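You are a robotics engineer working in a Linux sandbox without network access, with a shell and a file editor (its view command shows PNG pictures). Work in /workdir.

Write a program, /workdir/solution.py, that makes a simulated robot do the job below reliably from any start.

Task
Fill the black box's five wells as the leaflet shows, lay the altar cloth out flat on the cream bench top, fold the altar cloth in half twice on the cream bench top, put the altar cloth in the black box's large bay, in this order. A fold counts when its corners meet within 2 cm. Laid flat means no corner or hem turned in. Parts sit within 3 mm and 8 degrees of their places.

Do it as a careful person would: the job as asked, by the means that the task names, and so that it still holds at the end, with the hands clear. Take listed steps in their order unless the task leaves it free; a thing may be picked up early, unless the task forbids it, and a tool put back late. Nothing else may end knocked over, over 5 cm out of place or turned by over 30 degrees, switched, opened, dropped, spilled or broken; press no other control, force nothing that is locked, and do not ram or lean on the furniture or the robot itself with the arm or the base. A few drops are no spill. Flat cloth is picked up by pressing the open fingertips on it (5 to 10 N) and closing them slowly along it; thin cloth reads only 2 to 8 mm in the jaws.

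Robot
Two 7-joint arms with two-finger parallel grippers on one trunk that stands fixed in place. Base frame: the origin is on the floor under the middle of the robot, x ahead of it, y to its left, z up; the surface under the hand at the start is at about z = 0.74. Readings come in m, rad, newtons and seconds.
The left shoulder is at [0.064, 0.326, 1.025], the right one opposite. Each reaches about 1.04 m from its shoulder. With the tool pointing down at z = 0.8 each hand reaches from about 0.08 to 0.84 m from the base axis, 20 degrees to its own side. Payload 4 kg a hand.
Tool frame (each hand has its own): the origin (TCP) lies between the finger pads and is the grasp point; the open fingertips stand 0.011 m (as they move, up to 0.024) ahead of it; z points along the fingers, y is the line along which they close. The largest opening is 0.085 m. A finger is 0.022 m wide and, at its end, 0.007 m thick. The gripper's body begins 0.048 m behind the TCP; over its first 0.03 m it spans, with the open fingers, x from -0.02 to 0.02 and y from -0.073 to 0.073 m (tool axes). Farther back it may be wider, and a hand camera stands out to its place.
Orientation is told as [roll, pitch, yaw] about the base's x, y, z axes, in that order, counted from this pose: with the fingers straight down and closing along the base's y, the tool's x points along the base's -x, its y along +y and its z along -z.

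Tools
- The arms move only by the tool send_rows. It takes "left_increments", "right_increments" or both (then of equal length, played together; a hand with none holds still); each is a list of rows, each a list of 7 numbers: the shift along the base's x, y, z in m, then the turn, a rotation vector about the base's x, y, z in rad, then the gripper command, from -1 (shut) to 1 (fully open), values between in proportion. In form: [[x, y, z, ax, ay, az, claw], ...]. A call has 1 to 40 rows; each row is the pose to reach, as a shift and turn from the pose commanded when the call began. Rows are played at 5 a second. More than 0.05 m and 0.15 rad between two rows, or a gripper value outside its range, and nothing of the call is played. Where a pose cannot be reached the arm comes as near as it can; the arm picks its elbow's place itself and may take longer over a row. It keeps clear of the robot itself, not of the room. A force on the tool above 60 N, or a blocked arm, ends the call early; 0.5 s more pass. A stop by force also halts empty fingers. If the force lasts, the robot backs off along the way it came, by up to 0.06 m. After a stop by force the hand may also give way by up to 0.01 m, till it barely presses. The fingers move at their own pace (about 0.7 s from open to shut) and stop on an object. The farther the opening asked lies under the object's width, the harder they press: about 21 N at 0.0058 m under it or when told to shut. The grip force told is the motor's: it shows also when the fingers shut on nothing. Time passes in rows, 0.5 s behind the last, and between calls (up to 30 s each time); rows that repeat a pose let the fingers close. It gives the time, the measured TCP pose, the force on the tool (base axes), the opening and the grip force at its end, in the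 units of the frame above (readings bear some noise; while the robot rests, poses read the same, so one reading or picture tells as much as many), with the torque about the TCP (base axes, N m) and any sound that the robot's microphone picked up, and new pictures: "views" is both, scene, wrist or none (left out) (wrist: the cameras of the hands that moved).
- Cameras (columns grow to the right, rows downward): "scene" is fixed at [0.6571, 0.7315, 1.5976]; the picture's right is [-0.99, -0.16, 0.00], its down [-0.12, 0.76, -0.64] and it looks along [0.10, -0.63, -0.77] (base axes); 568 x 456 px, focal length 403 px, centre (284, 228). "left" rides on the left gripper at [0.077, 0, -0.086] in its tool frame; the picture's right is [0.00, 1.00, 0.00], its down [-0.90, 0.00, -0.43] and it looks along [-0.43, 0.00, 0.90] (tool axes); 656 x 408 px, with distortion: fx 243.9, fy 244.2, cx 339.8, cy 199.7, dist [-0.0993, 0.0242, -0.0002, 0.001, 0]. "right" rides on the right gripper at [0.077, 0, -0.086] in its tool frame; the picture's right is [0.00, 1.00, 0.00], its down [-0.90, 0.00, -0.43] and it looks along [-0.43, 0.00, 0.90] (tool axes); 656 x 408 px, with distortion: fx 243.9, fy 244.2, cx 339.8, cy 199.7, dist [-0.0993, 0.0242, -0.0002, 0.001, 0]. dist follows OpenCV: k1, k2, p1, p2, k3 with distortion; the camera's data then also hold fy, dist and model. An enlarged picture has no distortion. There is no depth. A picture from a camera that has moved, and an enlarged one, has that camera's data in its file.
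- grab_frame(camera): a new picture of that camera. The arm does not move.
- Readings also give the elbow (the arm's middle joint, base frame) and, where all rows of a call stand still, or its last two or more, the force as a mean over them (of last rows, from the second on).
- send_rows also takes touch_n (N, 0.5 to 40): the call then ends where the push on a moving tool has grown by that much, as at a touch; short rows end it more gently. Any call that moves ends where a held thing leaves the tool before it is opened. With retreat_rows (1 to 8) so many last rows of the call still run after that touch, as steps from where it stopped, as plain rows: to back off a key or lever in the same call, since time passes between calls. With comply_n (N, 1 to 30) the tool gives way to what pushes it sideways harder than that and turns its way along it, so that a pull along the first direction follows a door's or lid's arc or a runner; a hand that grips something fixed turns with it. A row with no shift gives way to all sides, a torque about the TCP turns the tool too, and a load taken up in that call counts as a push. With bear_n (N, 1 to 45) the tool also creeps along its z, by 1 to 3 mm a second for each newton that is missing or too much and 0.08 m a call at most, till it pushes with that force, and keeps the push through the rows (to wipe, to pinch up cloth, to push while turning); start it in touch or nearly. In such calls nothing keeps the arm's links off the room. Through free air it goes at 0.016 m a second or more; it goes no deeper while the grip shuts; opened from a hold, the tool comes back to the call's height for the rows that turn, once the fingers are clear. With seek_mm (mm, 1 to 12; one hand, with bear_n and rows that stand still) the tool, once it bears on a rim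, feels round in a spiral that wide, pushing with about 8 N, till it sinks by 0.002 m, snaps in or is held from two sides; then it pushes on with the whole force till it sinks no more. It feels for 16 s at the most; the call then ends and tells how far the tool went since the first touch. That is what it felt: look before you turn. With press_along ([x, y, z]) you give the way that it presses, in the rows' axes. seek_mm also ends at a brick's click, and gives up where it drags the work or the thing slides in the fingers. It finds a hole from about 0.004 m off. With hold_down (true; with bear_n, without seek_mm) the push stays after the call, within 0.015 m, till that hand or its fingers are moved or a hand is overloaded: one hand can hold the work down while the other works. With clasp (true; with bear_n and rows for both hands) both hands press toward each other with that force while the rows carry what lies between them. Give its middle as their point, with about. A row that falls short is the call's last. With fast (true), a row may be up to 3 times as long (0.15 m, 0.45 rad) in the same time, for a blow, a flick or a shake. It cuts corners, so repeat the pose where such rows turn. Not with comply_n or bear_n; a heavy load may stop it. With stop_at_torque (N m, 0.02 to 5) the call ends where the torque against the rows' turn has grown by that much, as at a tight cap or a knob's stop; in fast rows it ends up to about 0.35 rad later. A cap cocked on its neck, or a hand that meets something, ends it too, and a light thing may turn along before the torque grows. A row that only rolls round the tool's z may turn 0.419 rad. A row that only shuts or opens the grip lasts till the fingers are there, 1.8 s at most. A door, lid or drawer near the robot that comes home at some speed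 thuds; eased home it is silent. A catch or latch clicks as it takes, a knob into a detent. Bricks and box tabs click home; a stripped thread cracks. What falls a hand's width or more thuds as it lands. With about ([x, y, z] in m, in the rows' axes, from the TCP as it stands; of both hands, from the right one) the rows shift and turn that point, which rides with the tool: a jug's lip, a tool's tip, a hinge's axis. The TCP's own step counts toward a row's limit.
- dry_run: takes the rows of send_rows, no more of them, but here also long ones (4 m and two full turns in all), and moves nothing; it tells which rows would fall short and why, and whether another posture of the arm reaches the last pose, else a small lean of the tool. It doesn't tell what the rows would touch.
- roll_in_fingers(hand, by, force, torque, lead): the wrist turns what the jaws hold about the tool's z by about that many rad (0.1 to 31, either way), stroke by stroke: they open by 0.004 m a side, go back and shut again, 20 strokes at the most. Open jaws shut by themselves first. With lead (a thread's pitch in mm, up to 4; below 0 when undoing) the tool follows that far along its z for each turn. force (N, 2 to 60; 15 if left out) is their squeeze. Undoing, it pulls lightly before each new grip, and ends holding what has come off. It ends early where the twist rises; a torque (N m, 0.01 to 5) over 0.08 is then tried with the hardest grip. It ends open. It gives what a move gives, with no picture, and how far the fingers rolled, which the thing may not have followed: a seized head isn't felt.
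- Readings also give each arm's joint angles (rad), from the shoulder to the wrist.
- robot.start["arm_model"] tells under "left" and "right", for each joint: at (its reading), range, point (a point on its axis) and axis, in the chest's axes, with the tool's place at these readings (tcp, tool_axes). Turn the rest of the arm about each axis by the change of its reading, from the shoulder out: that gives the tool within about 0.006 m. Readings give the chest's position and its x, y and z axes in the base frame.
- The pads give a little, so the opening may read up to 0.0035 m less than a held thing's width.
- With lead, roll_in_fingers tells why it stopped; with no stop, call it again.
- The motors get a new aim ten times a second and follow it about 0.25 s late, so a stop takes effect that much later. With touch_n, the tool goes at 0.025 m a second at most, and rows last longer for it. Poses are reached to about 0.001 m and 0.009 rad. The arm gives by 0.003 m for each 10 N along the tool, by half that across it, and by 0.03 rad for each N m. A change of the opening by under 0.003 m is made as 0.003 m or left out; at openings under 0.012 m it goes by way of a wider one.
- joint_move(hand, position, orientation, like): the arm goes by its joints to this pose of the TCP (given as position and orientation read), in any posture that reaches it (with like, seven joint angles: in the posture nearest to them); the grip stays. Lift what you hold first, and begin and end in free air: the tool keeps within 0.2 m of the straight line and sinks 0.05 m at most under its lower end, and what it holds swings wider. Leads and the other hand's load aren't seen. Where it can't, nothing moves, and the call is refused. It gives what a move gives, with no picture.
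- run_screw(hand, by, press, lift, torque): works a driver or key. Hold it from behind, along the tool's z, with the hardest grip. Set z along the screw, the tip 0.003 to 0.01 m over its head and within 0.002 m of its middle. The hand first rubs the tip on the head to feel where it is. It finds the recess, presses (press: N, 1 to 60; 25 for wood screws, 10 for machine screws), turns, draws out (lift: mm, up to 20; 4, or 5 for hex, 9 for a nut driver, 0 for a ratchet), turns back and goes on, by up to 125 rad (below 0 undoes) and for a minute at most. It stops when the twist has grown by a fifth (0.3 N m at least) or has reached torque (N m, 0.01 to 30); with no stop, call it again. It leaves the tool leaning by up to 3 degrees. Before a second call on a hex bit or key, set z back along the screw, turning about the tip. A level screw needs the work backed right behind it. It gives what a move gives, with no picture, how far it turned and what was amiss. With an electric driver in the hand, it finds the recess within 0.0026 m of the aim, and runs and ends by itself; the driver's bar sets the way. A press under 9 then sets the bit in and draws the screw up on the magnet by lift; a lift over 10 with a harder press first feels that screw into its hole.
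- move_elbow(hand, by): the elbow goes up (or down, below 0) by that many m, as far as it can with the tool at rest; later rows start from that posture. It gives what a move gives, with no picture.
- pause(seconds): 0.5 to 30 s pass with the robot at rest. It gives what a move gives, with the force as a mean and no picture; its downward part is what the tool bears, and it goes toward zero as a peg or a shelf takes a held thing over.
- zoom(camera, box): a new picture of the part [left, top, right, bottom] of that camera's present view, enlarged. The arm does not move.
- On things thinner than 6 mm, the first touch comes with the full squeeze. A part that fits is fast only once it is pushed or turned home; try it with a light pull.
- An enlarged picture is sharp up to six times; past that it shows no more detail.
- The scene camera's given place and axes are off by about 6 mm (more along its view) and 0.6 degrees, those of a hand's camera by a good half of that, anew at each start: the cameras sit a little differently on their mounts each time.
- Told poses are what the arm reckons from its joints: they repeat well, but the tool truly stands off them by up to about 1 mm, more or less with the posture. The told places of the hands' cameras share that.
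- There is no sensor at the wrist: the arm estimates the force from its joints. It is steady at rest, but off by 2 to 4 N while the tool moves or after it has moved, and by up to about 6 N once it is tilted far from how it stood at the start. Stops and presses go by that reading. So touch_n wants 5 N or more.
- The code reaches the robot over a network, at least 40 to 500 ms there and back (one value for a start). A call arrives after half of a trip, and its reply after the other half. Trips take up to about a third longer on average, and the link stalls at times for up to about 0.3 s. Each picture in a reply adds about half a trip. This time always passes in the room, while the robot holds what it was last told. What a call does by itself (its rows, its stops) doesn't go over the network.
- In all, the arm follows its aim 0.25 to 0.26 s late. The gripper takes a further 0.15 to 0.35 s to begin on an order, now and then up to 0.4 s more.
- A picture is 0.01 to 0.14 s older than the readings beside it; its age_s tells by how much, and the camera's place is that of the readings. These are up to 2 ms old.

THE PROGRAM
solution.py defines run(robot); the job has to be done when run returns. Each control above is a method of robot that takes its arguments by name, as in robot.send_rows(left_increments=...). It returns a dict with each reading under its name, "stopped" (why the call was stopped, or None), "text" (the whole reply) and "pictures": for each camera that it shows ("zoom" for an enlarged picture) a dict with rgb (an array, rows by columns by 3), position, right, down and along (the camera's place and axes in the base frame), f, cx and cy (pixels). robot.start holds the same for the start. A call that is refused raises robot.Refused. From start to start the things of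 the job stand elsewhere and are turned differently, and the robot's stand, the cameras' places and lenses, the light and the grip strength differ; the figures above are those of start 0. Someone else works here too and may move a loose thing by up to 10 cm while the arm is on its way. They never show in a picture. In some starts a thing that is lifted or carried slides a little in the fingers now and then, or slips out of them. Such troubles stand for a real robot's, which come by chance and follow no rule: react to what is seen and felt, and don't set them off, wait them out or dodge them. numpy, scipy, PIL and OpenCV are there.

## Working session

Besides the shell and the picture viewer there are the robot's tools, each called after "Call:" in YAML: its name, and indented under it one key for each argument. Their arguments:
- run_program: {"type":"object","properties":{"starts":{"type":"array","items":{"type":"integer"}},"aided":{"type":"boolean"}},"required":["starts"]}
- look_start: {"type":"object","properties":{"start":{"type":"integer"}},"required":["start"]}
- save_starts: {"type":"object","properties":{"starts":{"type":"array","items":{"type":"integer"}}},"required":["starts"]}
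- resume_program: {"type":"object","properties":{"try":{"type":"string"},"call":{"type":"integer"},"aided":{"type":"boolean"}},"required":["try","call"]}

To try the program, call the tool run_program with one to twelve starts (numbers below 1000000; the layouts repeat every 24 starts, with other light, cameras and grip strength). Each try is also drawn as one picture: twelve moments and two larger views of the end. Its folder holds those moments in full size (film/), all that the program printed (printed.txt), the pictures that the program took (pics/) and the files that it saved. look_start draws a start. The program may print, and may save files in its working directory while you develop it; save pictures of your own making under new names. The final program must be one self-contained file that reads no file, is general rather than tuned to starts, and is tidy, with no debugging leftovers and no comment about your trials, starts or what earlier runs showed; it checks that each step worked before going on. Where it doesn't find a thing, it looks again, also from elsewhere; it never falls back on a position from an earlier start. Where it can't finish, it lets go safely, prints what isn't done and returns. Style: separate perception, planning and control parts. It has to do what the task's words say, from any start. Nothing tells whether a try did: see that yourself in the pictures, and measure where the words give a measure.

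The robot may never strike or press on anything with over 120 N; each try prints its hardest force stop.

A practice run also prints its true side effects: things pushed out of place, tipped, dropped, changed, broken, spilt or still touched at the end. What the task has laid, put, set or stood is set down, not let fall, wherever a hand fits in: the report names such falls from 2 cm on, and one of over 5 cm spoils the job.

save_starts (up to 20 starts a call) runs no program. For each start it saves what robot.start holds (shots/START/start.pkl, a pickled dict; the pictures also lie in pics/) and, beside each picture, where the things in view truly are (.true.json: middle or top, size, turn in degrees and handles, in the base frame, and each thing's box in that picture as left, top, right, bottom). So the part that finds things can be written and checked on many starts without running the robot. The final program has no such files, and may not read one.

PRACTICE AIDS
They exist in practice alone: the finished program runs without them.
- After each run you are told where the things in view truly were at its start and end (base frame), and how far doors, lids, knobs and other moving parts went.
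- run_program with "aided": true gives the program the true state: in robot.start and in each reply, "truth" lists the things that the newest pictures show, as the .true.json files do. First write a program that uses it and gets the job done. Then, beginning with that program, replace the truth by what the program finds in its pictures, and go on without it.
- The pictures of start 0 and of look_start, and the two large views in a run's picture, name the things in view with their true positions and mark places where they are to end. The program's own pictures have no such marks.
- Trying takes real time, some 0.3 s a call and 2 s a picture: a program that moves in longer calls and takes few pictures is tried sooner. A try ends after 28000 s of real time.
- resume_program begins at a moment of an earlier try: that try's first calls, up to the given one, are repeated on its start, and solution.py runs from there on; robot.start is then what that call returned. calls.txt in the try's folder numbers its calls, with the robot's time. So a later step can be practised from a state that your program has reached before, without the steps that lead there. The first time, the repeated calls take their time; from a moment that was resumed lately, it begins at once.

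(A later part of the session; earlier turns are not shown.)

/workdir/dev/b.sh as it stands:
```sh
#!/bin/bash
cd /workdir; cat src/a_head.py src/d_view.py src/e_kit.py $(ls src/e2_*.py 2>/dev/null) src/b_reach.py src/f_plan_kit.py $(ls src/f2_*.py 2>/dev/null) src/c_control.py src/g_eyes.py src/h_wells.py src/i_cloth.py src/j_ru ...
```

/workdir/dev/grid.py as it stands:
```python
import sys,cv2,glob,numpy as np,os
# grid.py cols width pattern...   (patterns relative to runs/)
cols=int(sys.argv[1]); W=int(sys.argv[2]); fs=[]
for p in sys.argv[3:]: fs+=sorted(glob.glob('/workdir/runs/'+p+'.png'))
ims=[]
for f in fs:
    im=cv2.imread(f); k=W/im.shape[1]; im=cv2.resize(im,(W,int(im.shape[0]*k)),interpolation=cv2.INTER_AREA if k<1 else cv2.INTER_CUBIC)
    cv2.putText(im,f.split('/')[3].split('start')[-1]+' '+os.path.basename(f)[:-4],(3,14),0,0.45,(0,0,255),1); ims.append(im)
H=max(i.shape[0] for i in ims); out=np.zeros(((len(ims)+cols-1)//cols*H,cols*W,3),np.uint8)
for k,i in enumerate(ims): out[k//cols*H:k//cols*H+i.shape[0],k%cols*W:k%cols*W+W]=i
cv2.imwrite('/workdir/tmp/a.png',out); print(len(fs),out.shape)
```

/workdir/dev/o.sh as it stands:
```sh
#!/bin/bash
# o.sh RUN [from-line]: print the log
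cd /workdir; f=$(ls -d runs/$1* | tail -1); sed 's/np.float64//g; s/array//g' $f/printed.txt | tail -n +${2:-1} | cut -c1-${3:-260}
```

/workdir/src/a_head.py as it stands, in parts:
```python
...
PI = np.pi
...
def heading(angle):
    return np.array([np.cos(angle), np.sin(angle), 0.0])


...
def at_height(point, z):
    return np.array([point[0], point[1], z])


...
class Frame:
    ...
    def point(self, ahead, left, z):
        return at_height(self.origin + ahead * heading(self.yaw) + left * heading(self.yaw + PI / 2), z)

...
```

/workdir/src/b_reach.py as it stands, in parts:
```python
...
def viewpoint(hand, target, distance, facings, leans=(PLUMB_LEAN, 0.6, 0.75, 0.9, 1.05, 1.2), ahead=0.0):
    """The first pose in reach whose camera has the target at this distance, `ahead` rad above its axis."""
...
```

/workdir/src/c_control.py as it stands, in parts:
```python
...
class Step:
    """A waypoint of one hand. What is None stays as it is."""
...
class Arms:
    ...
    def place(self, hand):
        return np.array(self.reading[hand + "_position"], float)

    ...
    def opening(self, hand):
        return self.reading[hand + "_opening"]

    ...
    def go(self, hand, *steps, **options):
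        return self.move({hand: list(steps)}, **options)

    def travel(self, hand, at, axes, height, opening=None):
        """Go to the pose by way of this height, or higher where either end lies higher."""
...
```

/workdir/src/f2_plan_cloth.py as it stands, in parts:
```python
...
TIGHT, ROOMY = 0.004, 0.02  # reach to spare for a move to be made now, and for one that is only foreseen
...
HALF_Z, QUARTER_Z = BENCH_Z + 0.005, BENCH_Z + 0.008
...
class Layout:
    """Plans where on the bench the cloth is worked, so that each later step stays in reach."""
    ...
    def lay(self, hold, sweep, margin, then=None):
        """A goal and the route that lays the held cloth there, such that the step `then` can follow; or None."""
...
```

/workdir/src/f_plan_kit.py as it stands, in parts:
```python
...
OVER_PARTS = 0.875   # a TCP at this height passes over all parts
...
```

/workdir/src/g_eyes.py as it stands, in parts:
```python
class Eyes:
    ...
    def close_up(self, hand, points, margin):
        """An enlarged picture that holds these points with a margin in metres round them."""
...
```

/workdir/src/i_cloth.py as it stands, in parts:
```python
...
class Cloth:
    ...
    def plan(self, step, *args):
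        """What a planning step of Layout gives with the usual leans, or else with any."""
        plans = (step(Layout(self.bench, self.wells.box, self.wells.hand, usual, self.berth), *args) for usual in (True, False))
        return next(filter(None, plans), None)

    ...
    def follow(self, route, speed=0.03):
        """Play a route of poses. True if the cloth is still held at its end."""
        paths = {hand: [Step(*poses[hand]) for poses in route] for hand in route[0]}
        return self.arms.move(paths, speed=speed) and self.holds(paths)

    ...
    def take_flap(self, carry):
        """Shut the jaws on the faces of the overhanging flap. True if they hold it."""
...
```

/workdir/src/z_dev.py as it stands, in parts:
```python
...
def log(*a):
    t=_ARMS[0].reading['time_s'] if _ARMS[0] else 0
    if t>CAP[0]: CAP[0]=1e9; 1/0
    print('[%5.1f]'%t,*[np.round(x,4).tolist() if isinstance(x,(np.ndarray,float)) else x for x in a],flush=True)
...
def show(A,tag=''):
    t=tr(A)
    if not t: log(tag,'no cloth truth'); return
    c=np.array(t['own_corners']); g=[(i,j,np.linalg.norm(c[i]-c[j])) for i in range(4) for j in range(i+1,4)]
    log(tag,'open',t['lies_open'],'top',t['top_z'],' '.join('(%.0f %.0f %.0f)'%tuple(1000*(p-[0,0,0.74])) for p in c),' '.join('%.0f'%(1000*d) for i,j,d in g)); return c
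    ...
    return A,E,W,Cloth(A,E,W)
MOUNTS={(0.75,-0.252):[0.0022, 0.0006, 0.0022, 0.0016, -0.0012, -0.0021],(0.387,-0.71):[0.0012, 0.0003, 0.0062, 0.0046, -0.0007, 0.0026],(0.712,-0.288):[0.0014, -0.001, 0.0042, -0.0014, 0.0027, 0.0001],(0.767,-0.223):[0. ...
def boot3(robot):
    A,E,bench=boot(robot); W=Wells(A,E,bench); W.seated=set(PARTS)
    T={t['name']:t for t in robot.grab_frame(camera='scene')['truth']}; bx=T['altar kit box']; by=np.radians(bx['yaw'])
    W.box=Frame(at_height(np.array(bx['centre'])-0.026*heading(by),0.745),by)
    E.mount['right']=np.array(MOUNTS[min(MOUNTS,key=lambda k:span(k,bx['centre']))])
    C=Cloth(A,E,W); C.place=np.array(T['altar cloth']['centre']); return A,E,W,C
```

Call:
run_program:
  starts: [1,11,19]
  aided: true

```text
start 1: the program crashed; ended at 405 s after 171 calls; force stops 0; side effects: none; picture: runs/086_start1/film.png
truly, at the start (base frame, m): altar kit box middle [0.777, -0.287, 0.757], turned -93.0 degrees; votive candle middle [0.584, -0.336, 0.769], turned -88.0 degrees; moon oil bottle middle [0.59, -0.274, 0.779], turned -99.0 degrees; rose salt jar middle [0.646, -0.513, 0.771], turned -117.0 degrees; jade point middle [0.601, -0.149, 0.776], turned -100.0 degrees; incense tube middle [0.605, -0.385, 0.772], turned -84.0 degrees; altar cloth middle [0.727, 0.349, 0.761], its own corners [[0.628, 0.423, 0.742], [0.646, 0.276, 0.741], [0.698, 0.228, 0.741], [0.849, 0.38, 0.741]], 33% lying open; cream bench top top [0.9, 0.05, 0.74], turned -180.0 degrees; black box's large bay top [0.778, -0.261, 0.744], turned 177.0 degrees
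truly, at the end (base frame, m): altar kit box middle [0.777, -0.286, 0.757], turned -93.0 degrees; votive candle middle [0.851, -0.396, 0.781], turned 1.0 degrees; moon oil bottle middle [0.81, -0.394, 0.791], turned -100.0 degrees; rose salt jar middle [0.768, -0.392, 0.783], turned -117.0 degrees; jade point middle [0.728, -0.389, 0.788], turned -123.0 degrees; incense tube middle [0.689, -0.386, 0.784], turned -84.0 degrees; altar cloth middle [0.679, 0.206, 0.757], its own corners [[0.744, 0.232, 0.751], [0.668, 0.136, 0.746], [0.751, 0.055, 0.745], [0.666, 0.135, 0.748]], 24% lying open; cream bench top top [0.9, 0.05, 0.74], turned -180.0 degrees; black box's large bay top [0.778, -0.261, 0.744], turned 177.0 degrees
345.7]  open 0.1 top 1.014 (813 -220 270) (821 -229 263) (820 -228 265) (807 -219 274) 14 12 7 2 20 18
[345.7] box seen Frame(origin=array([ 0.77694243, -0.26168353,  0.745     ]), yaw=np.float64(-1.6297585175278766))
[350.9] laid True 0.0047 [2.1, 0.6, 2.1] [-0.396, 1.115, -0.785, 1.19, 0.658, 0.85, 1.953]
[350.9]  open 0.24 top 0.806 (725 -297 62) (732 -306 55) (732 -306 57) (720 -296 66) 13 12 6 2 19 18
[359.8] left open 0.27 top 0.769 (699 -327 10) (705 -337 8) (704 -335 9) (690 -329 8) 12 9 9 2 17 15
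[362.4] survey open 0.27 top 0.769 (699 -327 10) (705 -337 8) (704 -335 9) (690 -329 8) 12 9 9 2 17 15
[362.4] neat? [0.1698, 0.1641, 0.1698, 0.1641] 0.0074 gaps [0.011, 0.0101] [[0.6865, -0.3372], [0.8561, -0.3456], [0.8642, -0.1817], [0.6946, -0.1733]]
[362.4] AGAIN after 3
[365.7] survey open 0.27 top 0.769 (699 -327 10) (705 -337 8) (704 -335 9) (690 -329 8) 12 9 9 2 17 15
[365.7] flat? False 0.28 dep 0.007 
[384.2] eased [0.0022]
[388.8] hang open 0.11 top 1.18 (733 -147 356) (673 -104 211) (748 -100 120) (660 -71 187) 163 241 199 118 43 114
[394.5] laid open 0.22 top 0.789 (746 225 20) (662 138 10) (752 54 5) (660 137 12) 121 172 123 123 3 124
[396.9] released open 0.24 top 0.789 (744 232 11) (668 136 6) (751 55 5) (666 135 8) 123 177 125 116 3 117
[399.2] released open 0.24 top 0.789 (744 232 11) (668 136 6) (751 55 5) (666 135 8) 123 177 125 116 3 117
Traceback (most recent call last):
  File "solution.py", line 2288, in run
    cloth.fold_and_stow()
    ~~~~~~~~~~~~~~~~~~~^^
  File "solution.py", line 2239, in fold_and_stow
    quad = self.lay_flat()
  File "solution.py", line 2109, in lay_flat
    outline = self.survey()
  File "solution.py", line 1970, in survey
    show(self.arms, "survey")  # DEV
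    ~~~~^^^^^^^^^^^^^^^^^^^^^
  File "solution.py", line 2310, in show
    log(tag,'open',t['lies_open'],'top',t['top_z'],' '.join('(%.0f %.0f %.0f)'%tuple(1000*(p-[0,0,0.74])) for p in c),' '.join('%.0f'%(1000*d) for i,j,d in g)); return c
    ~~~^^^^^^^^^^^^^^^^^^^^^^^^^^^^^^^^^^^^^^^^^^^^^^^^^^^^^^^^^^^^^^^^^^^^^^^^^^^^^^^^^^^^^^^^^^^^^^^^^^^^^^^^^^^^^^^^^^^^^^^^^^^^^^^^^^^^^^^^^^^^^^^^^^^^^^^^
  File "solution.py", line 2302, in log
    if t>CAP[0]: CAP[0]=1e9; 1/0
                             ~^~
ZeroDivisionError: division by zero

start 11: the program ran to its end; ended at 316 s after 159 calls; force stops 0; side effects: none; picture: runs/086_start11/film.png
truly, at the start (base frame, m): altar kit box middle [0.762, -0.319, 0.757], turned -83.0 degrees; votive candle middle [0.548, -0.337, 0.769], turned -104.0 degrees; moon oil bottle middle [0.566, -0.14, 0.779], turned -123.0 degrees; rose salt jar middle [0.679, -0.601, 0.771], turned -96.0 degrees; jade point middle [0.598, -0.425, 0.776], turned -93.0 degrees; incense tube middle [0.544, -0.468, 0.772], turned -76.0 degrees; altar cloth middle [0.677, 0.299, 0.761], its own corners [[0.578, 0.373, 0.742], [0.596, 0.225, 0.741], [0.648, 0.178, 0.741], [0.799, 0.33, 0.741]], 33% lying open; cream bench top top [0.85, 0.0, 0.74], turned 180.0 degrees; black box's large bay top [0.76, -0.293, 0.744], turned -173.0 degrees
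truly, at the end (base frame, m): altar kit box middle [0.764, -0.315, 0.757], turned -83.0 degrees; votive candle middle [0.857, -0.41, 0.781], turned -104.0 degrees; moon oil bottle middle [0.815, -0.415, 0.791], turned -123.0 degrees; rose salt jar middle [0.774, -0.419, 0.783], turned -96.0 degrees; jade point middle [0.733, -0.424, 0.788], turned -54.0 degrees; incense tube middle [0.695, -0.428, 0.784], turned -76.0 degrees; altar cloth middle [0.763, -0.288, 0.749], its own corners [[0.702, -0.367, 0.751], [0.699, -0.37, 0.747], [0.702, -0.368, 0.748], [0.693, -0.367, 0.749]], 26% lying open; cream bench top top [0.85, 0.0, 0.74], turned 180.0 degrees; black box's large bay top [0.761, -0.289, 0.744], turned -173.0 degrees
5 4 4 317 316
[242.7] lifted True 0.0029 [0.154, 0.862, -0.86, 1.34, 0.955, 1.094, 0.394]
[242.7]  open 0.32 top 0.903 (560 64 137) (776 104 7) (775 107 9) (565 78 143) 255 254 16 4 252 251
[245.3] laid True 0.0029 [-0.4, -0.5, 1.0] [0.23, 1.264, -0.801, 0.768, 0.981, 1.152, 0.721]
[245.3]  open 0.25 top 0.783 (715 94 34) (779 104 6) (777 107 8) (766 104 42) 71 68 53 4 38 36
[252.4] left open 0.27 top 0.765 (786 108 6) (782 105 1) (779 108 2) (794 108 4) 7 8 8 4 13 15
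[256.1] survey open 0.27 top 0.765 (786 108 6) (782 105 1) (779 108 2) (794 108 4) 7 8 8 4 13 15
[256.1] neat? [0.1566, 0.1594, 0.1547, 0.155] 0.0037 gaps [0.0058, 0.0035] [[0.7909, 0.1072], [0.6343, 0.1111], [0.6359, -0.0483], [0.7906, -0.0478]]
[259.1] carry stow None [[0.3026, 0.1085], [0.146, 0.1121], [0.1479, -0.0473], [0.3026, -0.0466]]
[273.0] slid left [0.0035, -0.0002, -0.0054] [2.2, -0.3, 4.3]
[274.5] slid open 0.28 top 0.766 (453 26 -3) (460 25 -7) (458 22 -5) (448 32 -6) 8 7 8 4 14 14
[278.7] survey open 0.28 top 0.766 (453 26 -3) (460 25 -7) (458 22 -5) (448 32 -6) 8 7 8 4 14 14
[278.7] fit [0.5591, 0.0282, 0.0467] [0.0014, 0.003, 0.0064]
[278.7] carry stow right [[-0.0382, 0.0251], [0.0747, -0.0834], [0.181, 0.0354], [0.0666, 0.1393]]
[289.0] flap right 0.0051 [3.3, -0.2, 6.6] [1.309, 1.04, 0.182, 2.077, 1.991, 0.857, -1.614]
[289.0]  open 0.27 top 0.772 (453 27 31) (459 25 23) (459 22 24) (449 32 32) 10 10 6 3 15 16
[295.8] lifted True 0.0045 [-0.23, 1.038, -0.876, 0.606, 0.452, 1.33, 2.264]
[295.8]  open 0.11 top 1.015 (791 -245 272) (794 -246 264) (796 -247 264) (785 -242 275) 9 10 7 2 15 16
[295.8] box seen Frame(origin=array([ 0.75954862, -0.28915084,  0.745     ]), yaw=np.float64(-1.454262996922434))
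[300.1] laid True 0.0048 [1.7, 0.5, 2.7] [-0.464, 1.129, -0.789, 1.162, 0.578, 0.899, 2.251]
[300.1]  open 0.23 top 0.804 (721 -337 61) (723 -340 53) (725 -340 53) (715 -334 64) 9 9 7 2 15 16
[310.1] left open 0.26 top 0.763 (702 -367 11) (699 -370 7) (702 -368 8) (693 -367 9) 6 3 9 4 7 9
[312.3] survey open 0.26 top 0.763 (702 -367 11) (699 -370 7) (702 -368 8) (693 -367 9) 6 3 9 4 7 9
[312.3] neat? [0.1646, 0.1606, 0.1646, 0.1606] 0.0075 gaps [0.004, 0.0098] [[0.6896, -0.3717], [0.8533, -0.3545], [0.8366, -0.1948], [0.6729, -0.2119]]
[312.3] check ['votive candle', 'moon oil bottle', 'jade point', 'rose salt jar', 'incense tube']
The job is done.
[315.7] end open 0.26 top 0.763 (702 -367 11) (699 -370 7) (702 -368 8) (693 -367 9) 6 3 9 4 7 9
[315.7] cpu 7.4527 real 769.8535

start 19: the program ran to its end; ended at 328 s after 171 calls; force stops 0; side effects: none; picture: runs/086_start19/film.png
truly, at the start (base frame, m): altar kit box middle [0.701, -0.386, 0.757], turned -84.0 degrees; votive candle middle [0.54, -0.383, 0.769], turned -107.0 degrees; moon oil bottle middle [0.603, -0.153, 0.779], turned -57.0 degrees; rose salt jar middle [0.532, -0.523, 0.771], turned -93.0 degrees; jade point middle [0.549, -0.309, 0.776], turned -73.0 degrees; incense tube middle [0.522, -0.435, 0.772], turned -96.0 degrees; altar cloth middle [0.677, 0.299, 0.761], its own corners [[0.578, 0.373, 0.742], [0.596, 0.226, 0.741], [0.648, 0.178, 0.741], [0.799, 0.33, 0.741]], 33% lying open; cream bench top top [0.85, 0.0, 0.74], turned -180.0 degrees; black box's large bay top [0.698, -0.36, 0.744], turned -174.0 degrees
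truly, at the end (base frame, m): altar kit box middle [0.701, -0.386, 0.757], turned -84.0 degrees; votive candle middle [0.792, -0.482, 0.781], turned -167.0 degrees; moon oil bottle middle [0.75, -0.487, 0.791], turned -58.0 degrees; rose salt jar middle [0.709, -0.49, 0.783], turned -93.0 degrees; jade point middle [0.669, -0.494, 0.788], turned -114.0 degrees; incense tube middle [0.63, -0.499, 0.784], turned -96.0 degrees; altar cloth middle [0.705, -0.364, 0.749], its own corners [[0.635, -0.441, 0.749], [0.642, -0.442, 0.745], [0.645, -0.441, 0.747], [0.627, -0.44, 0.746]], 27% lying open; cream bench top top [0.85, 0.0, 0.74], turned -180.0 degrees; black box's large bay top [0.698, -0.36, 0.744], turned -174.0 degrees
1, 2.7] [0.3, 1.279, -0.74, 0.684, 0.915, 1.164, 0.754]
[259.1]  open 0.25 top 0.783 (717 70 38) (778 79 6) (777 81 8) (772 77 38) 69 68 55 3 33 31
[266.9] left open 0.27 top 0.763 (797 83 5) (783 80 1) (782 82 2) (805 82 2) 15 15 9 2 22 23
[269.7] survey open 0.27 top 0.763 (797 83 5) (783 80 1) (782 82 2) (805 82 2) 15 15 9 2 22 23
[269.7] neat? [0.1595, 0.1596, 0.1558, 0.1548] 0.0038 gaps [0.0025, 0.0039] [[0.8025, 0.0811], [0.643, 0.0837], [0.6479, -0.0758], [0.8037, -0.0736]]
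[273.1] carry stow None [[0.3135, 0.0786], [0.1541, 0.0817], [0.1585, -0.0778], [0.3143, -0.0761]]
[288.1] slid left [0.0016, 0.0006, -0.0051] [-0.2, 1.5, 4.0]
[289.1] slid open 0.27 top 0.762 (453 -5 -6) (465 -11 -5) (464 -14 -4) (449 1 -11) 13 14 9 3 21 22
[293.2] survey open 0.27 top 0.762 (453 -5 -6) (465 -11 -5) (464 -14 -4) (449 1 -11) 13 14 9 3 21 22
[293.2] fit [0.5609, 0.0001, 0.0603] [0.0012, 0.0026, 0.0049]
[293.2] carry stow right [[-0.0382, -0.0068], [0.0786, -0.1154], [0.1817, 0.0065], [0.0644, 0.1091]]
[303.5] flap right 0.0048 [2.8, -0.4, 4.1] [1.157, 1.038, 0.033, 2.171, 2.11, 1.025, -1.656]
[303.5]  open 0.27 top 0.771 (454 -3 31) (466 -10 20) (465 -13 22) (451 3 31) 18 17 7 4 23 23
[309.4] lifted True 0.0043 [-0.503, 0.93, -0.981, 0.958, 0.452, 1.21, 2.271]
[309.4]  open 0.11 top 1.014 (729 -317 271) (738 -320 258) (740 -321 258) (723 -315 274) 16 17 7 2 22 24
[309.4] BOX MOVED Frame(origin=array([ 0.69829638, -0.36017047,  0.745     ]), yaw=np.float64(-1.4665666658349719)) Frame(origin=array([ 0.69922771, -0.36285094,  0.745     ]), yaw=np.float64(-1.4700970046778994))
[309.4] box seen Frame(origin=array([ 0.69922771, -0.36285094,  0.745     ]), yaw=np.float64(-1.4700970046778994))
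[313.7] laid True 0.0043 [1.2, 0.7, 1.7] [-0.684, 1.068, -0.84, 1.382, 0.623, 0.819, 2.286]
[313.7]  open 0.24 top 0.804 (658 -410 62) (666 -415 48) (668 -415 48) (653 -408 64) 17 18 6 2 22 23
[323.0] left open 0.27 top 0.771 (635 -441 9) (642 -442 5) (645 -441 7) (627 -440 6) 8 10 9 4 15 18
[324.8] survey open 0.27 top 0.771 (635 -441 9) (642 -442 5) (645 -441 7) (627 -440 6) 8 10 9 4 15 18
[324.8] neat? [0.1686, 0.1662, 0.1686, 0.1662] 0.0099 gaps [0.0113, 0.0084] [[0.6271, -0.4522], [0.7951, -0.4388], [0.782, -0.2732], [0.6139, -0.2865]]
[324.8] check ['incense tube', 'jade point', 'rose salt jar', 'moon oil bottle', 'votive candle']
The job is done.
[327.8] end open 0.27 top 0.771 (635 -441 9) (642 -442 5) (645 -441 7) (627 -440 6) 8 10 9 4 15 18
[327.8] cpu 8.313 real 761.7986
```

```bash
cd /workdir; for s in 1 11 19; do echo == $s; dev/o.sh 086_start$s 1 175 | grep -v "inspect\|take \|grip\|noted\|\] survey\|SEATED\|eased\|carry\|\] fit\|File\|\^\|insert\|calib\|edge" | awk '/flat\?/{f=1} f' | head -27; done; python3 dev/m30.py | tail -9
```

```text
== 1
[152.8] flat? False 0.32 dep 0.064 (799 329 m0.8) (581 372 m0.4) (597 225 m1.0) (651 178 m1.0) (802 253 m0.7)
[152.8] wipe {'right': ([0.67, 0.198], [0.653, 0.011])}
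[162.3] wiped open 0.67 top 0.782 (589 391 1) (521 223 1) (645 -12 1) (842 210 1) 181 407 311 266 321 297
[165.3] flat? False 0.64 dep 0.110 (843 213 m0.9) (590 386 m1.0) (523 222 m0.8) (641 -9 m0.8)
[165.3] wipe {'right': ([0.65, 0.018], [0.812, 0.057]), 'left': ([0.55, 0.23], [0.532, 0.056])}
[175.6] wiped open 0.84 top 0.772 (544 341 1) (535 28 1) (846 43 1) (844 242 1) 313 424 316 311 376 199
[179.6] flat? False 0.82 dep 0.064 (841 241 m0.9) (545 335 m1.0) (536 26 m0.7) (841 38 m0.7)
[179.6] wipe {'left': ([0.814, 0.232], [0.812, 0.308]), 'right': ([0.554, 0.048], [0.532, 0.026])}
[188.9] wiped open 1.0 top 0.745 (521 326 1) (511 8 1) (826 5 1) (838 318 1) 318 443 317 315 451 313
[192.8] flat? True 0.98 dep 0.004 (828 313 m0.8) (517 317 m1.0) (510 5 m0.7) (822 6 m0.7)
[192.8] fold 1 {'right': ([0.6694, 0.0278], 1.55, (0.35)), 'left': ([0.6749, 0.2891], -1.59, (0.35))} Frame(origin=([0.52522092, 0.00163858, 0.74      ]), yaw=(0.0031197906642
[197.1] lies on [145, 113, 0, 118]
[213.8] hang open 0.12 top 0.928 (724 162 25) (731 -154 36) (733 -157 39) (749 157 26) 316 319 26 5 312 315
[217.2] laid open 0.49 top 0.769 (660 162 1) (659 -154 7) (661 -155 9) (663 160 2) 316 317 4 3 314 315
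[223.6] neat? [0.314, 0.1574, 0.3148, 0.1559] 0.0025 gaps [0.0, 0.0, 0.0, 0.0] [[0.5067, 0.1593], [0.5065, -0.1547], [0.6639, -0.1557], [0.6626, 0.1591]]
[236.2] slid left [0.0016, 0.0011, -0.0069] [1.6, -0.6, 4.1]
[237.9] slid open 0.51 top 0.75 (469 80 -9) (777 79 7) (776 81 9) (469 83 -3) 308 308 7 3 308 307
[253.5] flap left 0.0024 [-0.3, 1.7, 0.1] [1.035, 1.051, -0.171, 2.108, 1.979, 1.14, -1.515]
[253.5]  open 0.51 top 0.761 (462 78 2) (777 79 7) (776 81 9) (463 80 3) 315 314 2 3 314 313
[256.5] lifted True 0.0029 [0.225, 0.88, -0.815, 1.264, 0.922, 1.119, 0.412]
[256.5]  open 0.31 top 0.904 (562 32 138) (777 79 7) (776 81 9) (565 41 136) 256 255 10 3 251 249
[259.1] laid True 0.0029 [-1.7, 1.1, 2.7] [0.3, 1.279, -0.74, 0.684, 0.915, 1.164, 0.754]
[259.1]  open 0.25 top 0.783 (717 70 38) (778 79 6) (777 81 8) (772 77 38) 69 68 55 3 33 31
[266.9] left open 0.27 top 0.763 (797 83 5) (783 80 1) (782 82 2) (805 82 2) 15 15 9 2 22 23
[269.7] neat? [0.1595, 0.1596, 0.1558, 0.1548] 0.0038 gaps [0.0025, 0.0039] [[0.8025, 0.0811], [0.643, 0.0837], [0.6479, -0.0758], [0.8037, -0.0736]]
[288.1] slid left [0.0016, 0.0006, -0.0051] [-0.2, 1.5, 4.0]
[289.1] slid open 0.27 top 0.762 (453 -5 -6) (465 -11 -5) (464 -14 -4) (449 1 -11) 13 14 9 3 21 22
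== 11
[139.3] flat? False 0.32 dep 0.062 (577 373 m0.4) (595 227 m1.0) (649 179 m1.0) (799 254 m0.7) (797 329 m0.8)
[139.3] wipe {'right': ([0.668, 0.199], [0.651, 0.013])}
[148.9] wiped open 0.69 top 0.787 (589 389 1) (508 219 1) (648 -13 1) (847 213 1) 188 406 312 271 339 301
[152.1] flat? False 0.67 dep 0.095 (845 215 m0.9) (589 387 m1.0) (507 217 m0.9) (647 -11 m0.8)
[152.1] wipe {'right': ([0.652, 0.016], [0.812, 0.068]), 'left': ([0.535, 0.221], [0.531, 0.069])}
[162.1] wiped open 0.82 top 0.767 (562 359 1) (517 46 1) (835 51 2) (850 228 1) 316 412 316 318 379 178
[165.9] flat? False 0.80 dep 0.069 (847 228 m0.9) (562 357 m1.0) (520 47 m0.7) (831 54 m0.8)
[165.9] wipe {'left': ([0.819, 0.222], [0.812, 0.319]), 'right': ([0.539, 0.068], [0.531, 0.039])}
[175.4] wiped open 1.0 top 0.746 (522 339 1) (513 22 1) (828 20 1) (838 332 1) 317 442 316 315 449 312
[178.9] flat? True 0.99 dep 0.004 (834 330 m1.0) (521 336 m1.0) (513 22 m0.7) (824 19 m0.8)
[178.9] fold 1 {'right': ([0.6723, 0.044], 1.54, (0.35)), 'left': ([0.6806, 0.3079], -1.6, (0.35))} Frame(origin=([0.52412462, 0.02918649, 0.74      ]), yaw=(-0.00155219521783
[184.2] lies on [135, 113, 0, 118]
[200.3] hang open 0.08 top 0.925 (711 183 24) (708 -131 30) (732 -131 29) (736 180 25) 314 315 25 24 312 311
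[202.9] laid open 0.47 top 0.767 (660 185 1) (657 -130 7) (661 -129 9) (663 185 3) 315 314 4 5 315 314
[209.9] neat? [0.3147, 0.1587, 0.3154, 0.1584] 0.0025 gaps [0.0, 0.0, 0.0, 0.0] [[0.5034, 0.1864], [0.5032, -0.1283], [0.6619, -0.1307], [0.6619, 0.1847]]
[223.2] slid left [0.0018, -0.0003, -0.0072] [2.1, -0.2, 6.1]
[224.2] slid open 0.51 top 0.749 (466 103 -12) (777 104 7) (775 107 9) (465 106 -7) 312 310 6 4 312 310
[239.8] flap left 0.0029 [2.5, -0.6, -0.8] [0.906, 1.077, -0.307, 2.182, 2.044, 1.278, -1.525]
[239.8]  open 0.52 top 0.757 (460 102 1) (776 104 7) (775 107 9) (459 105 4) 316 315 4 4 317 316
[242.7] lifted True 0.0029 [0.154, 0.862, -0.86, 1.34, 0.955, 1.094, 0.394]
[242.7]  open 0.32 top 0.903 (560 64 137) (776 104 7) (775 107 9) (565 78 143) 255 254 16 4 252 251
[245.3] laid True 0.0029 [-0.4, -0.5, 1.0] [0.23, 1.264, -0.801, 0.768, 0.981, 1.152, 0.721]
[245.3]  open 0.25 top 0.783 (715 94 34) (779 104 6) (777 107 8) (766 104 42) 71 68 53 4 38 36
[252.4] left open 0.27 top 0.765 (786 108 6) (782 105 1) (779 108 2) (794 108 4) 7 8 8 4 13 15
[256.1] neat? [0.1566, 0.1594, 0.1547, 0.155] 0.0037 gaps [0.0058, 0.0035] [[0.7909, 0.1072], [0.6343, 0.1111], [0.6359, -0.0483], [0.7906, -0.0478]]
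[273.0] slid left [0.0035, -0.0002, -0.0054] [2.2, -0.3, 4.3]
[274.5] slid open 0.28 top 0.766 (453 26 -3) (460 25 -7) (458 22 -5) (448 32 -6) 8 7 8 4 14 14
== 19
[152.8] flat? False 0.32 dep 0.064 (799 329 m0.8) (581 372 m0.4) (597 225 m1.0) (651 178 m1.0) (802 253 m0.7)
[152.8] wipe {'right': ([0.67, 0.198], [0.653, 0.011])}
[162.3] wiped open 0.67 top 0.782 (589 391 1) (521 223 1) (645 -12 1) (842 210 1) 181 407 311 266 321 297
[165.3] flat? False 0.64 dep 0.110 (843 213 m0.9) (590 386 m1.0) (523 222 m0.8) (641 -9 m0.8)
[165.3] wipe {'right': ([0.65, 0.018], [0.812, 0.057]), 'left': ([0.55, 0.23], [0.532, 0.056])}
[175.6] wiped open 0.84 top 0.772 (544 341 1) (535 28 1) (846 43 1) (844 242 1) 313 424 316 311 376 199
[179.6] flat? False 0.82 dep 0.064 (841 241 m0.9) (545 335 m1.0) (536 26 m0.7) (841 38 m0.7)
[179.6] wipe {'left': ([0.814, 0.232], [0.812, 0.308]), 'right': ([0.554, 0.048], [0.532, 0.026])}
[188.9] wiped open 1.0 top 0.745 (521 326 1) (511 8 1) (826 5 1) (838 318 1) 318 443 317 315 451 313
[192.8] flat? True 0.98 dep 0.004 (828 313 m0.8) (517 317 m1.0) (510 5 m0.7) (822 6 m0.7)
[192.8] fold 1 {'right': ([0.6694, 0.0278], 1.55, (0.35)), 'left': ([0.6749, 0.2891], -1.59, (0.35))} Frame(origin=([0.52522092, 0.00163858, 0.74      ]), yaw=(0.0031197906642
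[197.1] lies on [145, 113, 0, 118]
[213.8] hang open 0.12 top 0.928 (724 162 25) (731 -154 36) (733 -157 39) (749 157 26) 316 319 26 5 312 315
[217.2] laid open 0.49 top 0.769 (660 162 1) (659 -154 7) (661 -155 9) (663 160 2) 316 317 4 3 314 315
[223.6] neat? [0.314, 0.1574, 0.3148, 0.1559] 0.0025 gaps [0.0, 0.0, 0.0, 0.0] [[0.5067, 0.1593], [0.5065, -0.1547], [0.6639, -0.1557], [0.6626, 0.1591]]
[236.2] slid left [0.0016, 0.0011, -0.0069] [1.6, -0.6, 4.1]
[237.9] slid open 0.51 top 0.75 (469 80 -9) (777 79 7) (776 81 9) (469 83 -3) 308 308 7 3 308 307
[253.5] flap left 0.0024 [-0.3, 1.7, 0.1] [1.035, 1.051, -0.171, 2.108, 1.979, 1.14, -1.515]
[253.5]  open 0.51 top 0.761 (462 78 2) (777 79 7) (776 81 9) (463 80 3) 315 314 2 3 314 313
[256.5] lifted True 0.0029 [0.225, 0.88, -0.815, 1.264, 0.922, 1.119, 0.412]
[256.5]  open 0.31 top 0.904 (562 32 138) (777 79 7) (776 81 9) (565 41 136) 256 255 10 3 251 249
[259.1] laid True 0.0029 [-1.7, 1.1, 2.7] [0.3, 1.279, -0.74, 0.684, 0.915, 1.164, 0.754]
[259.1]  open 0.25 top 0.783 (717 70 38) (778 79 6) (777 81 8) (772 77 38) 69 68 55 3 33 31
[266.9] left open 0.27 top 0.763 (797 83 5) (783 80 1) (782 82 2) (805 82 2) 15 15 9 2 22 23
[269.7] neat? [0.1595, 0.1596, 0.1558, 0.1548] 0.0038 gaps [0.0025, 0.0039] [[0.8025, 0.0811], [0.643, 0.0837], [0.6479, -0.0758], [0.8037, -0.0736]]
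[288.1] slid left [0.0016, 0.0006, -0.0051] [-0.2, 1.5, 4.0]
[289.1] slid open 0.27 top 0.762 (453 -5 -6) (465 -11 -5) (464 -14 -4) (449 1 -11) 13 14 9 3 21 22
086_start1
   l f-1.6 l0.35 pinch t+4.6 in28 shear+6 | hang dz+1 da-3 z20 | laid dt+5 da-2
   r f1.6 l0.35 pinch t+1.8 in23 shear+6 | hang dz+0 da-4 z34 | laid dt+0 da-2
086_start11
   l f-1.6 l0.35 pinch t+2.6 in26 shear-5 | hang dz-1 da-3 z24 | laid dt+3 da+0
   r f1.5 l0.35 pinch t+2.3 in25 shear-4 | hang dz+1 da+0 z30 | laid dt+3 da+1
086_start19
   l f-1.6 l0.35 pinch t+3.3 in29 shear-5 | hang dz-1 da-5 z26 | laid dt+3 da-2
   r f1.6 l0.35 pinch t+4.0 in23 shear-2 | hang dz-3 da-3 z38 | laid dt+1 da-0
```

```bash
cd /workdir && sed -i 's|f=$(ls -d runs/$1\* . tail -1)|f=$([ -d runs/$1 ] \&\& echo runs/$1 \|\| ls -d runs/$1* \| tail -1)|' dev/o.sh && for r in 072_start3 076_start6 081_start22 086_start1 086_start11 086_start19; do echo == $r; dev/o.sh $r 1 175 | awk '/carry second_fold/{f=1} /carry stow/{f=0} f' | grep -v "survey\|slid left\|slid right\|None"; done
```

```text
== 072_start3
[251.0] slid open 0.51 top 0.751 (0.519 0.083 0.733) (0.827 0.077 0.748) (0.831 0.077 0.751) (0.523 0.086 0.740) 01:308 02:313 03:9 12:5 13:304 23:308
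[255.0]  open 0.51 top 0.751 (0.519 0.083 0.733) (0.827 0.077 0.748) (0.831 0.077 0.751) (0.523 0.086 0.740) 01:308 02:313 03:9 12:5 13:304 23:308
[255.0] fit [0.6738, 0.0047, -0.0106] [0.0017, 0.0027, 0.0034]
[255.0] carry second_fold left [[-0.0224, -0.0771], [0.2862, -0.0792], [0.2949, 0.078], [-0.0218, 0.0825]]
[266.6] flap left 0.0023 [0.7, -1.2, 3.6] [0.935, 1.045, -0.124, 2.054, 2.096, 1.068, -1.461]
[266.6]  open 0.51 top 0.762 (0.514 0.081 0.745) (0.827 0.077 0.748) (0.831 0.077 0.751) (0.518 0.083 0.745) 01:313 02:317 03:4 12:5 13:309 23:313
[269.6] lifted True 0.0023 [0.257, 0.958, -0.728, 1.072, 0.85, 1.129, 0.578]
[269.6]  open 0.3 top 0.894 (0.620 0.052 0.876) (0.827 0.077 0.748) (0.831 0.077 0.751) (0.626 0.064 0.875) 01:245 02:247 03:13 12:5 13:238 23:240
[272.5] laid True 0.0023 [-0.8, -2.0, 2.5] [0.321, 1.264, -0.611, 0.73, 0.932, 0.988, 0.705]
[272.5]  open 0.27 top 0.784 (0.754 0.068 0.774) (0.827 0.077 0.748) (0.831 0.077 0.751) (0.805 0.080 0.777) 01:78 02:81 03:52 12:5 13:37 23:37
[280.0] left open 0.26 top 0.757 (0.826 0.082 0.748) (0.828 0.079 0.744) (0.831 0.078 0.747) (0.828 0.083 0.747) 01:5 02:6 03:2 12:4 13:5 23:6
[283.1]  open 0.26 top 0.757 (0.826 0.082 0.748) (0.828 0.079 0.744) (0.831 0.078 0.747) (0.828 0.083 0.747) 01:5 02:6 03:2 12:4 13:5 23:6
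[283.1] neat? [0.1573, 0.1603, 0.1556, 0.1568] 0.0034 [[0.8298, 0.0836], [0.6726, 0.084], [0.6762, -0.0763], [0.8318, -0.0731]]
== 076_start6
[248.7] slid open 0.51 top 0.751 (464 134 -8) (776 139 6) (780 141 8) (470 139 0) 312 316 11 5 306 310
[252.8] fit [0.6213, 0.0611, 0.015] [0.0006, 0.0014, 0.0021]
[252.8] carry second_fold left [[-0.0229, -0.016], [0.2897, -0.0141], [0.2914, 0.1451], [-0.0299, 0.1375]]
[264.9] flap left 0.0027 [3.8, 1.6, 2.4] [0.897, 1.084, -0.255, 2.267, 2.114, 1.297, -1.628]
[264.9]  open 0.52 top 0.757 (460 133 5) (776 139 6) (780 140 8) (466 137 4) 316 320 7 5 310 314
[267.9] lifted True 0.0027 [0.14, 0.803, -0.719, 1.4, 0.833, 0.983, 0.49]
[267.9]  open 0.31 top 0.891 (571 109 137) (776 139 6) (780 140 8) (583 125 136) 245 248 20 5 233 235
[270.4] laid True 0.0027 [1.8, 2.1, -0.5] [0.197, 1.187, -0.649, 0.892, 0.834, 1.051, 0.75]
[270.4]  open 0.27 top 0.779 (749 134 39) (776 139 6) (780 140 8) (754 139 28) 43 44 13 5 31 33
[278.5] left open 0.27 top 0.76 (771 140 7) (777 140 4) (780 141 6) (769 142 6) 7 9 3 4 8 11
[282.4] neat? [0.1604, 0.1616, 0.1554, 0.1555] 0.0031 gaps [0.0081] [[0.7792, 0.1406], [0.6188, 0.1428], [0.6231, -0.0187], [0.7785, -0.0149]]
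== 081_start22
[228.8] slid open 0.51 top 0.747 (514 167 -9) (826 167 5) (832 170 7) (520 171 0) 312 318 12 7 306 312
[233.0] fit [0.6697, 0.0923, 0.0032] [0.0013, 0.0021, 0.003]
[233.0] carry second_fold left [[-0.025, 0.0161], [0.2875, 0.015], [0.2913, 0.1739], [-0.0279, 0.1708]]
[245.2] flap left 0.0024 [1.2, 1.2, 1.4] [0.899, 1.052, 0.005, 2.283, 2.327, 1.124, -1.742]
[245.2]  open 0.5 top 0.758 (509 168 7) (825 167 5) (831 171 7) (517 171 5) 316 322 9 7 308 314
[248.2] lifted True 0.0024 [0.874, 0.867, 0.887, 1.318, 2.466, -0.963, -1.536]
[248.2]  open 0.31 top 0.894 (613 126 138) (825 167 5) (831 171 7) (620 144 133) 254 258 20 7 243 247
[250.8] laid True 0.0024 [-1.4, 1.9, -0.1] [0.606, 1.243, 0.827, 0.791, 2.354, -1.044, -1.614]
[250.8]  open 0.27 top 0.783 (798 166 43) (825 167 5) (831 171 7) (809 169 29) 47 49 18 7 29 31
[262.3] left open 0.27 top 0.764 (822 169 6) (825 168 3) (831 171 6) (819 170 5) 4 9 3 7 7 12
[267.0] neat? [0.1578, 0.1637, 0.1539, 0.156] 0.004 gaps [0.0079, 0.0071] [[0.8279, 0.1697], [0.6702, 0.1757], [0.6709, 0.0121], [0.8249, 0.0136]]
== 086_start1
[264.5] slid open 0.51 top 0.75 (516 131 -10) (825 133 8) (826 133 10) (516 136 -4) 310 311 8 2 309 310
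[268.8] fit [0.6692, 0.0589, -0.0032] [0.001, 0.0022, 0.0036]
[268.8] carry second_fold left [[-0.027, -0.0154], [0.2854, -0.0186], [0.2891, 0.1394], [-0.0271, 0.1382]]
[282.7] flap left 0.0029 [0.9, -0.7, 1.6] [0.909, 1.038, -0.052, 2.206, 2.239, 1.091, -1.632]
[282.7]  open 0.52 top 0.759 (511 130 2) (825 133 8) (826 133 10) (511 134 4) 314 315 4 2 314 315
[286.6] lifted True 0.0029 [0.194, 0.836, -0.597, 1.225, 0.709, 1.002, 0.674]
[286.6]  open 0.31 top 0.902 (611 81 136) (825 133 8) (826 133 10) (612 92 139) 255 255 11 2 253 253
[289.5] laid True 0.0029 [1.8, 0.8, 4.0] [0.26, 1.23, -0.51, 0.742, 0.749, 0.981, 0.855]
[289.5]  open 0.25 top 0.783 (766 119 31) (829 133 7) (830 133 9) (819 128 43) 69 69 55 2 38 36
[298.8] left open 0.27 top 0.765 (843 129 6) (834 134 3) (835 134 4) (851 130 3) 11 10 9 1 17 17
[302.9] neat? [0.156, 0.159, 0.1526, 0.159] 0.0041 gaps [0.0063, 0.0063] [[0.8476, 0.1322], [0.692, 0.1425], [0.6847, -0.0164], [0.837, -0.0265]]
== 086_start11
[224.2] slid open 0.51 top 0.749 (466 103 -12) (777 104 7) (775 107 9) (465 106 -7) 312 310 6 4 312 310
[228.0] fit [0.6177, 0.029, 0.0112] [0.0013, 0.0021, 0.0027]
[228.0] carry second_fold left [[-0.0279, -0.0511], [0.2868, -0.0477], [0.2874, 0.111], [-0.028, 0.1074]]
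[239.8] flap left 0.0029 [2.5, -0.6, -0.8] [0.906, 1.077, -0.307, 2.182, 2.044, 1.278, -1.525]
[239.8]  open 0.52 top 0.757 (460 102 1) (776 104 7) (775 107 9) (459 105 4) 316 315 4 4 317 316
[242.7] lifted True 0.0029 [0.154, 0.862, -0.86, 1.34, 0.955, 1.094, 0.394]
[242.7]  open 0.32 top 0.903 (560 64 137) (776 104 7) (775 107 9) (565 78 143) 255 254 16 4 252 251
[245.3] laid True 0.0029 [-0.4, -0.5, 1.0] [0.23, 1.264, -0.801, 0.768, 0.981, 1.152, 0.721]
[245.3]  open 0.25 top 0.783 (715 94 34) (779 104 6) (777 107 8) (766 104 42) 71 68 53 4 38 36
[252.4] left open 0.27 top 0.765 (786 108 6) (782 105 1) (779 108 2) (794 108 4) 7 8 8 4 13 15
[256.1] neat? [0.1566, 0.1594, 0.1547, 0.155] 0.0037 gaps [0.0058, 0.0035] [[0.7909, 0.1072], [0.6343, 0.1111], [0.6359, -0.0483], [0.7906, -0.0478]]
== 086_start19
[237.9] slid open 0.51 top 0.75 (469 80 -9) (777 79 7) (776 81 9) (469 83 -3) 308 308 7 3 308 307
[241.9] fit [0.62, 0.004, 0.0043] [0.0007, 0.0018, 0.0028]
[241.9] carry second_fold left [[-0.0263, -0.0765], [0.2877, -0.076], [0.2883, 0.0814], [-0.0265, 0.0793]]
[253.5] flap left 0.0024 [-0.3, 1.7, 0.1] [1.035, 1.051, -0.171, 2.108, 1.979, 1.14, -1.515]
[253.5]  open 0.51 top 0.761 (462 78 2) (777 79 7) (776 81 9) (463 80 3) 315 314 2 3 314 313
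[256.5] lifted True 0.0029 [0.225, 0.88, -0.815, 1.264, 0.922, 1.119, 0.412]
[256.5]  open 0.31 top 0.904 (562 32 138) (777 79 7) (776 81 9) (565 41 136) 256 255 10 3 251 249
[259.1] laid True 0.0029 [-1.7, 1.1, 2.7] [0.3, 1.279, -0.74, 0.684, 0.915, 1.164, 0.754]
[259.1]  open 0.25 top 0.783 (717 70 38) (778 79 6) (777 81 8) (772 77 38) 69 68 55 3 33 31
[266.9] left open 0.27 top 0.763 (797 83 5) (783 80 1) (782 82 2) (805 82 2) 15 15 9 2 22 23
[269.7] neat? [0.1595, 0.1596, 0.1558, 0.1548] 0.0038 gaps [0.0025, 0.0039] [[0.8025, 0.0811], [0.643, 0.0837], [0.6479, -0.0758], [0.8037, -0.0736]]
```

```bash
cd /workdir && for r in 086_start19 086_start11 086_start1; do ls runs/$r/pics | grep zoom.png | tail -6 | tr '\n' ' '; echo; done; ls runs/086_start19/film
```

```text
144_zoom.png 158_zoom.png 167_zoom.png 179_zoom.png 190_zoom.png 203_zoom.png 
130_zoom.png 145_zoom.png 154_zoom.png 166_zoom.png 178_zoom.png 191_zoom.png 
156_zoom.png 168_zoom.png 179_zoom.png 192_zoom.png 195_zoom.png 209_zoom.png 
00_0s.png
01_22s.png
02_45s.png
03_65s.png
04_83s.png
05_101s.png
06_126s.png
07_150s.png
08_180s.png
09_220s.png
10_288s.png
11_328s.png
```

```bash
cd /workdir && python3 dev/grid.py 3 530 '086_start19/pics/167_zoom' '086_start19/pics/179_zoom' '086_start19/pics/203_zoom' '086_start11/pics/154_zoom' '086_start11/pics/166_zoom' '086_start11/pics/191_zoom' '081_start22/pics/161_zoom' '081_start22/pics/174_zoom' '086_start1/pics/168_zoom'
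```

```text
9 (996, 1590, 3)
```

View /workdir/tmp/a.png

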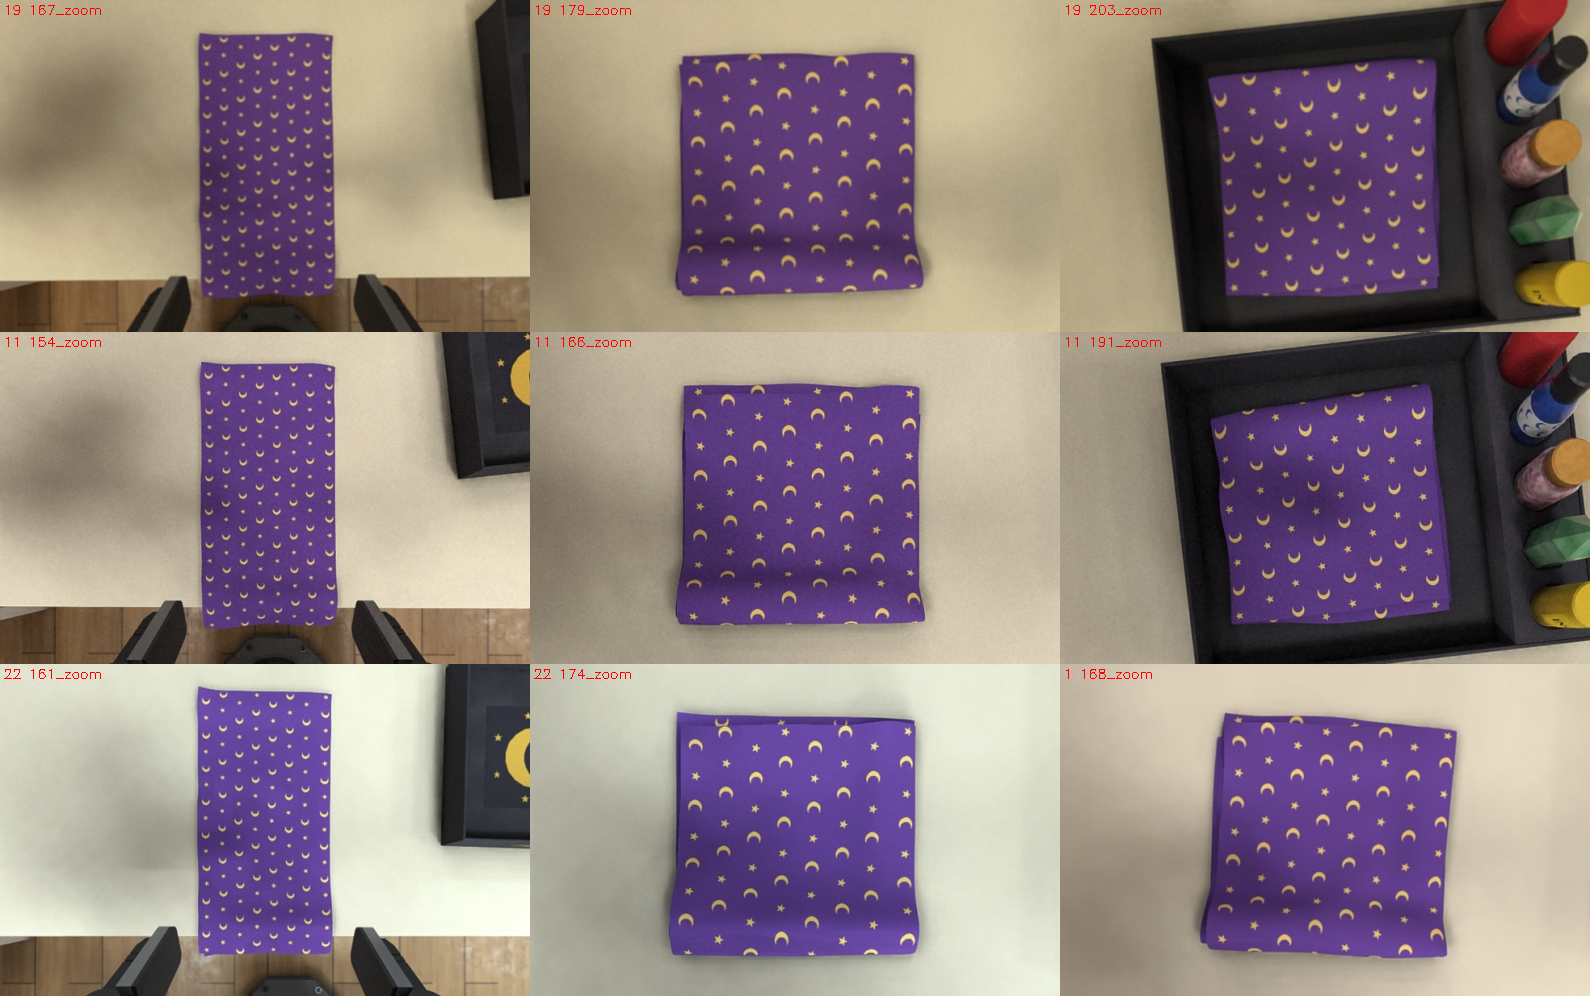

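```bash
cd /workdir && nproc; grep -n "calib" runs/086*/printed.txt | cut -c1-140; grep -n " 24[0-3]\.\| 25[0-9]\.\| 26[0-9]\." runs/086_start19/calls.txt | tr '\n' ';'; sed -i 's/^MOUNTS={/MOUNTS={(0.701,-0.386):'"$(grep calib runs/086_start19/printed.txt | sed 's/.*calib 3 //; s/\] .*/]/')"',/' src/z_dev.py; grep MOUNTS= src/z_dev.py | cut -c1-120
cat > dev/e60.py <<'E'
DEBUG=False; STOP=9
def run(robot):
    A,E,W,C=boot3(robot); CAP[0]=A.reading['time_s']+70
    b=C.bench; quad=np.array([b.point(a,l,HALF_Z) for a,l in [[-0.0263, -0.0765], [0.2877, -0.076], [0.2883, 0.0814], [-0.0265, 0.0793]]])-0.001*heading(0)
    carry=C.plan(Layout.second_fold,quad,TIGHT); hand=carry.hand
    pose=viewpoint('right',np.array([0.72,0.0,0.76]),0.36,(PI/2,1.3),(1.5,1.4,1.3,1.2,1.05)); log(pose)
    C.take_flap(carry)
    A.travel('right',*pose,0.9)
    def snap(tag):
        E.close_up('right',np.array([[0.62,-0.08,0.74],[0.82,0.08,0.79]]),0.01); log(tag,A.place(hand),A.opening(hand)); show(A)
    C.follow([{hand:p} for p in carry.lift],0.028); snap('lift')
    C.follow([{hand:p} for p in carry.lay[:1]],0.02); snap('lay1')
    C.follow([{hand:p} for p in carry.lay[1:]],0.02); snap('lay2')
    A.go(hand,Step(opening=0.014,rows=2)); snap('open')
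    A.go(hand,Step(*carry.leave[0],carry.opening,rows=4),Step()); snap('leave0')
    A.go(hand,Step(*carry.leave[1],rows=3),Step(at_height(carry.leave[1][0],OVER_PARTS))); snap('left')
E
dev/b.sh e60
```

```text
2
runs/086_start1/printed.txt:1:[ 29.4] calib 3 [0.0004, -0.0029, -0.0024, -0.0016, -0.0053, -0.0066] 0.0002
runs/086_start11/printed.txt:1:[ 25.4] calib 3 [-0.0006, -0.0004, -0.0011, 0.0017, 0.0004, -0.0009] 0.0002
runs/086_start19/printed.txt:1:[ 27.1] calib 3 [-0.002, -0.005, -0.0021, -0.0074, 0.0006, 0.0051] 0.0002
135:135 241.9 s send_rows;136:136 242.1 s grab_frame;137:137 242.3 s zoom;139:139 251.3 s send_rows;140:140 253.5 s send_rows;141:141 256.5 s send_rows;142:142 259.1 s send_rows;143:143 261.8 s send_rows;144:144 266.9 s joint_move;145:145 269.7 s send_rows;146:146 269.8 s grab_frame;MOUNTS={(0.701,-0.386):[-0.002, -0.005, -0.0021, -0.0074, 0.0006, 0.0051],(0.75,-0.252):[0.0022, 0.0006, 0.0022, 0.0016,
```

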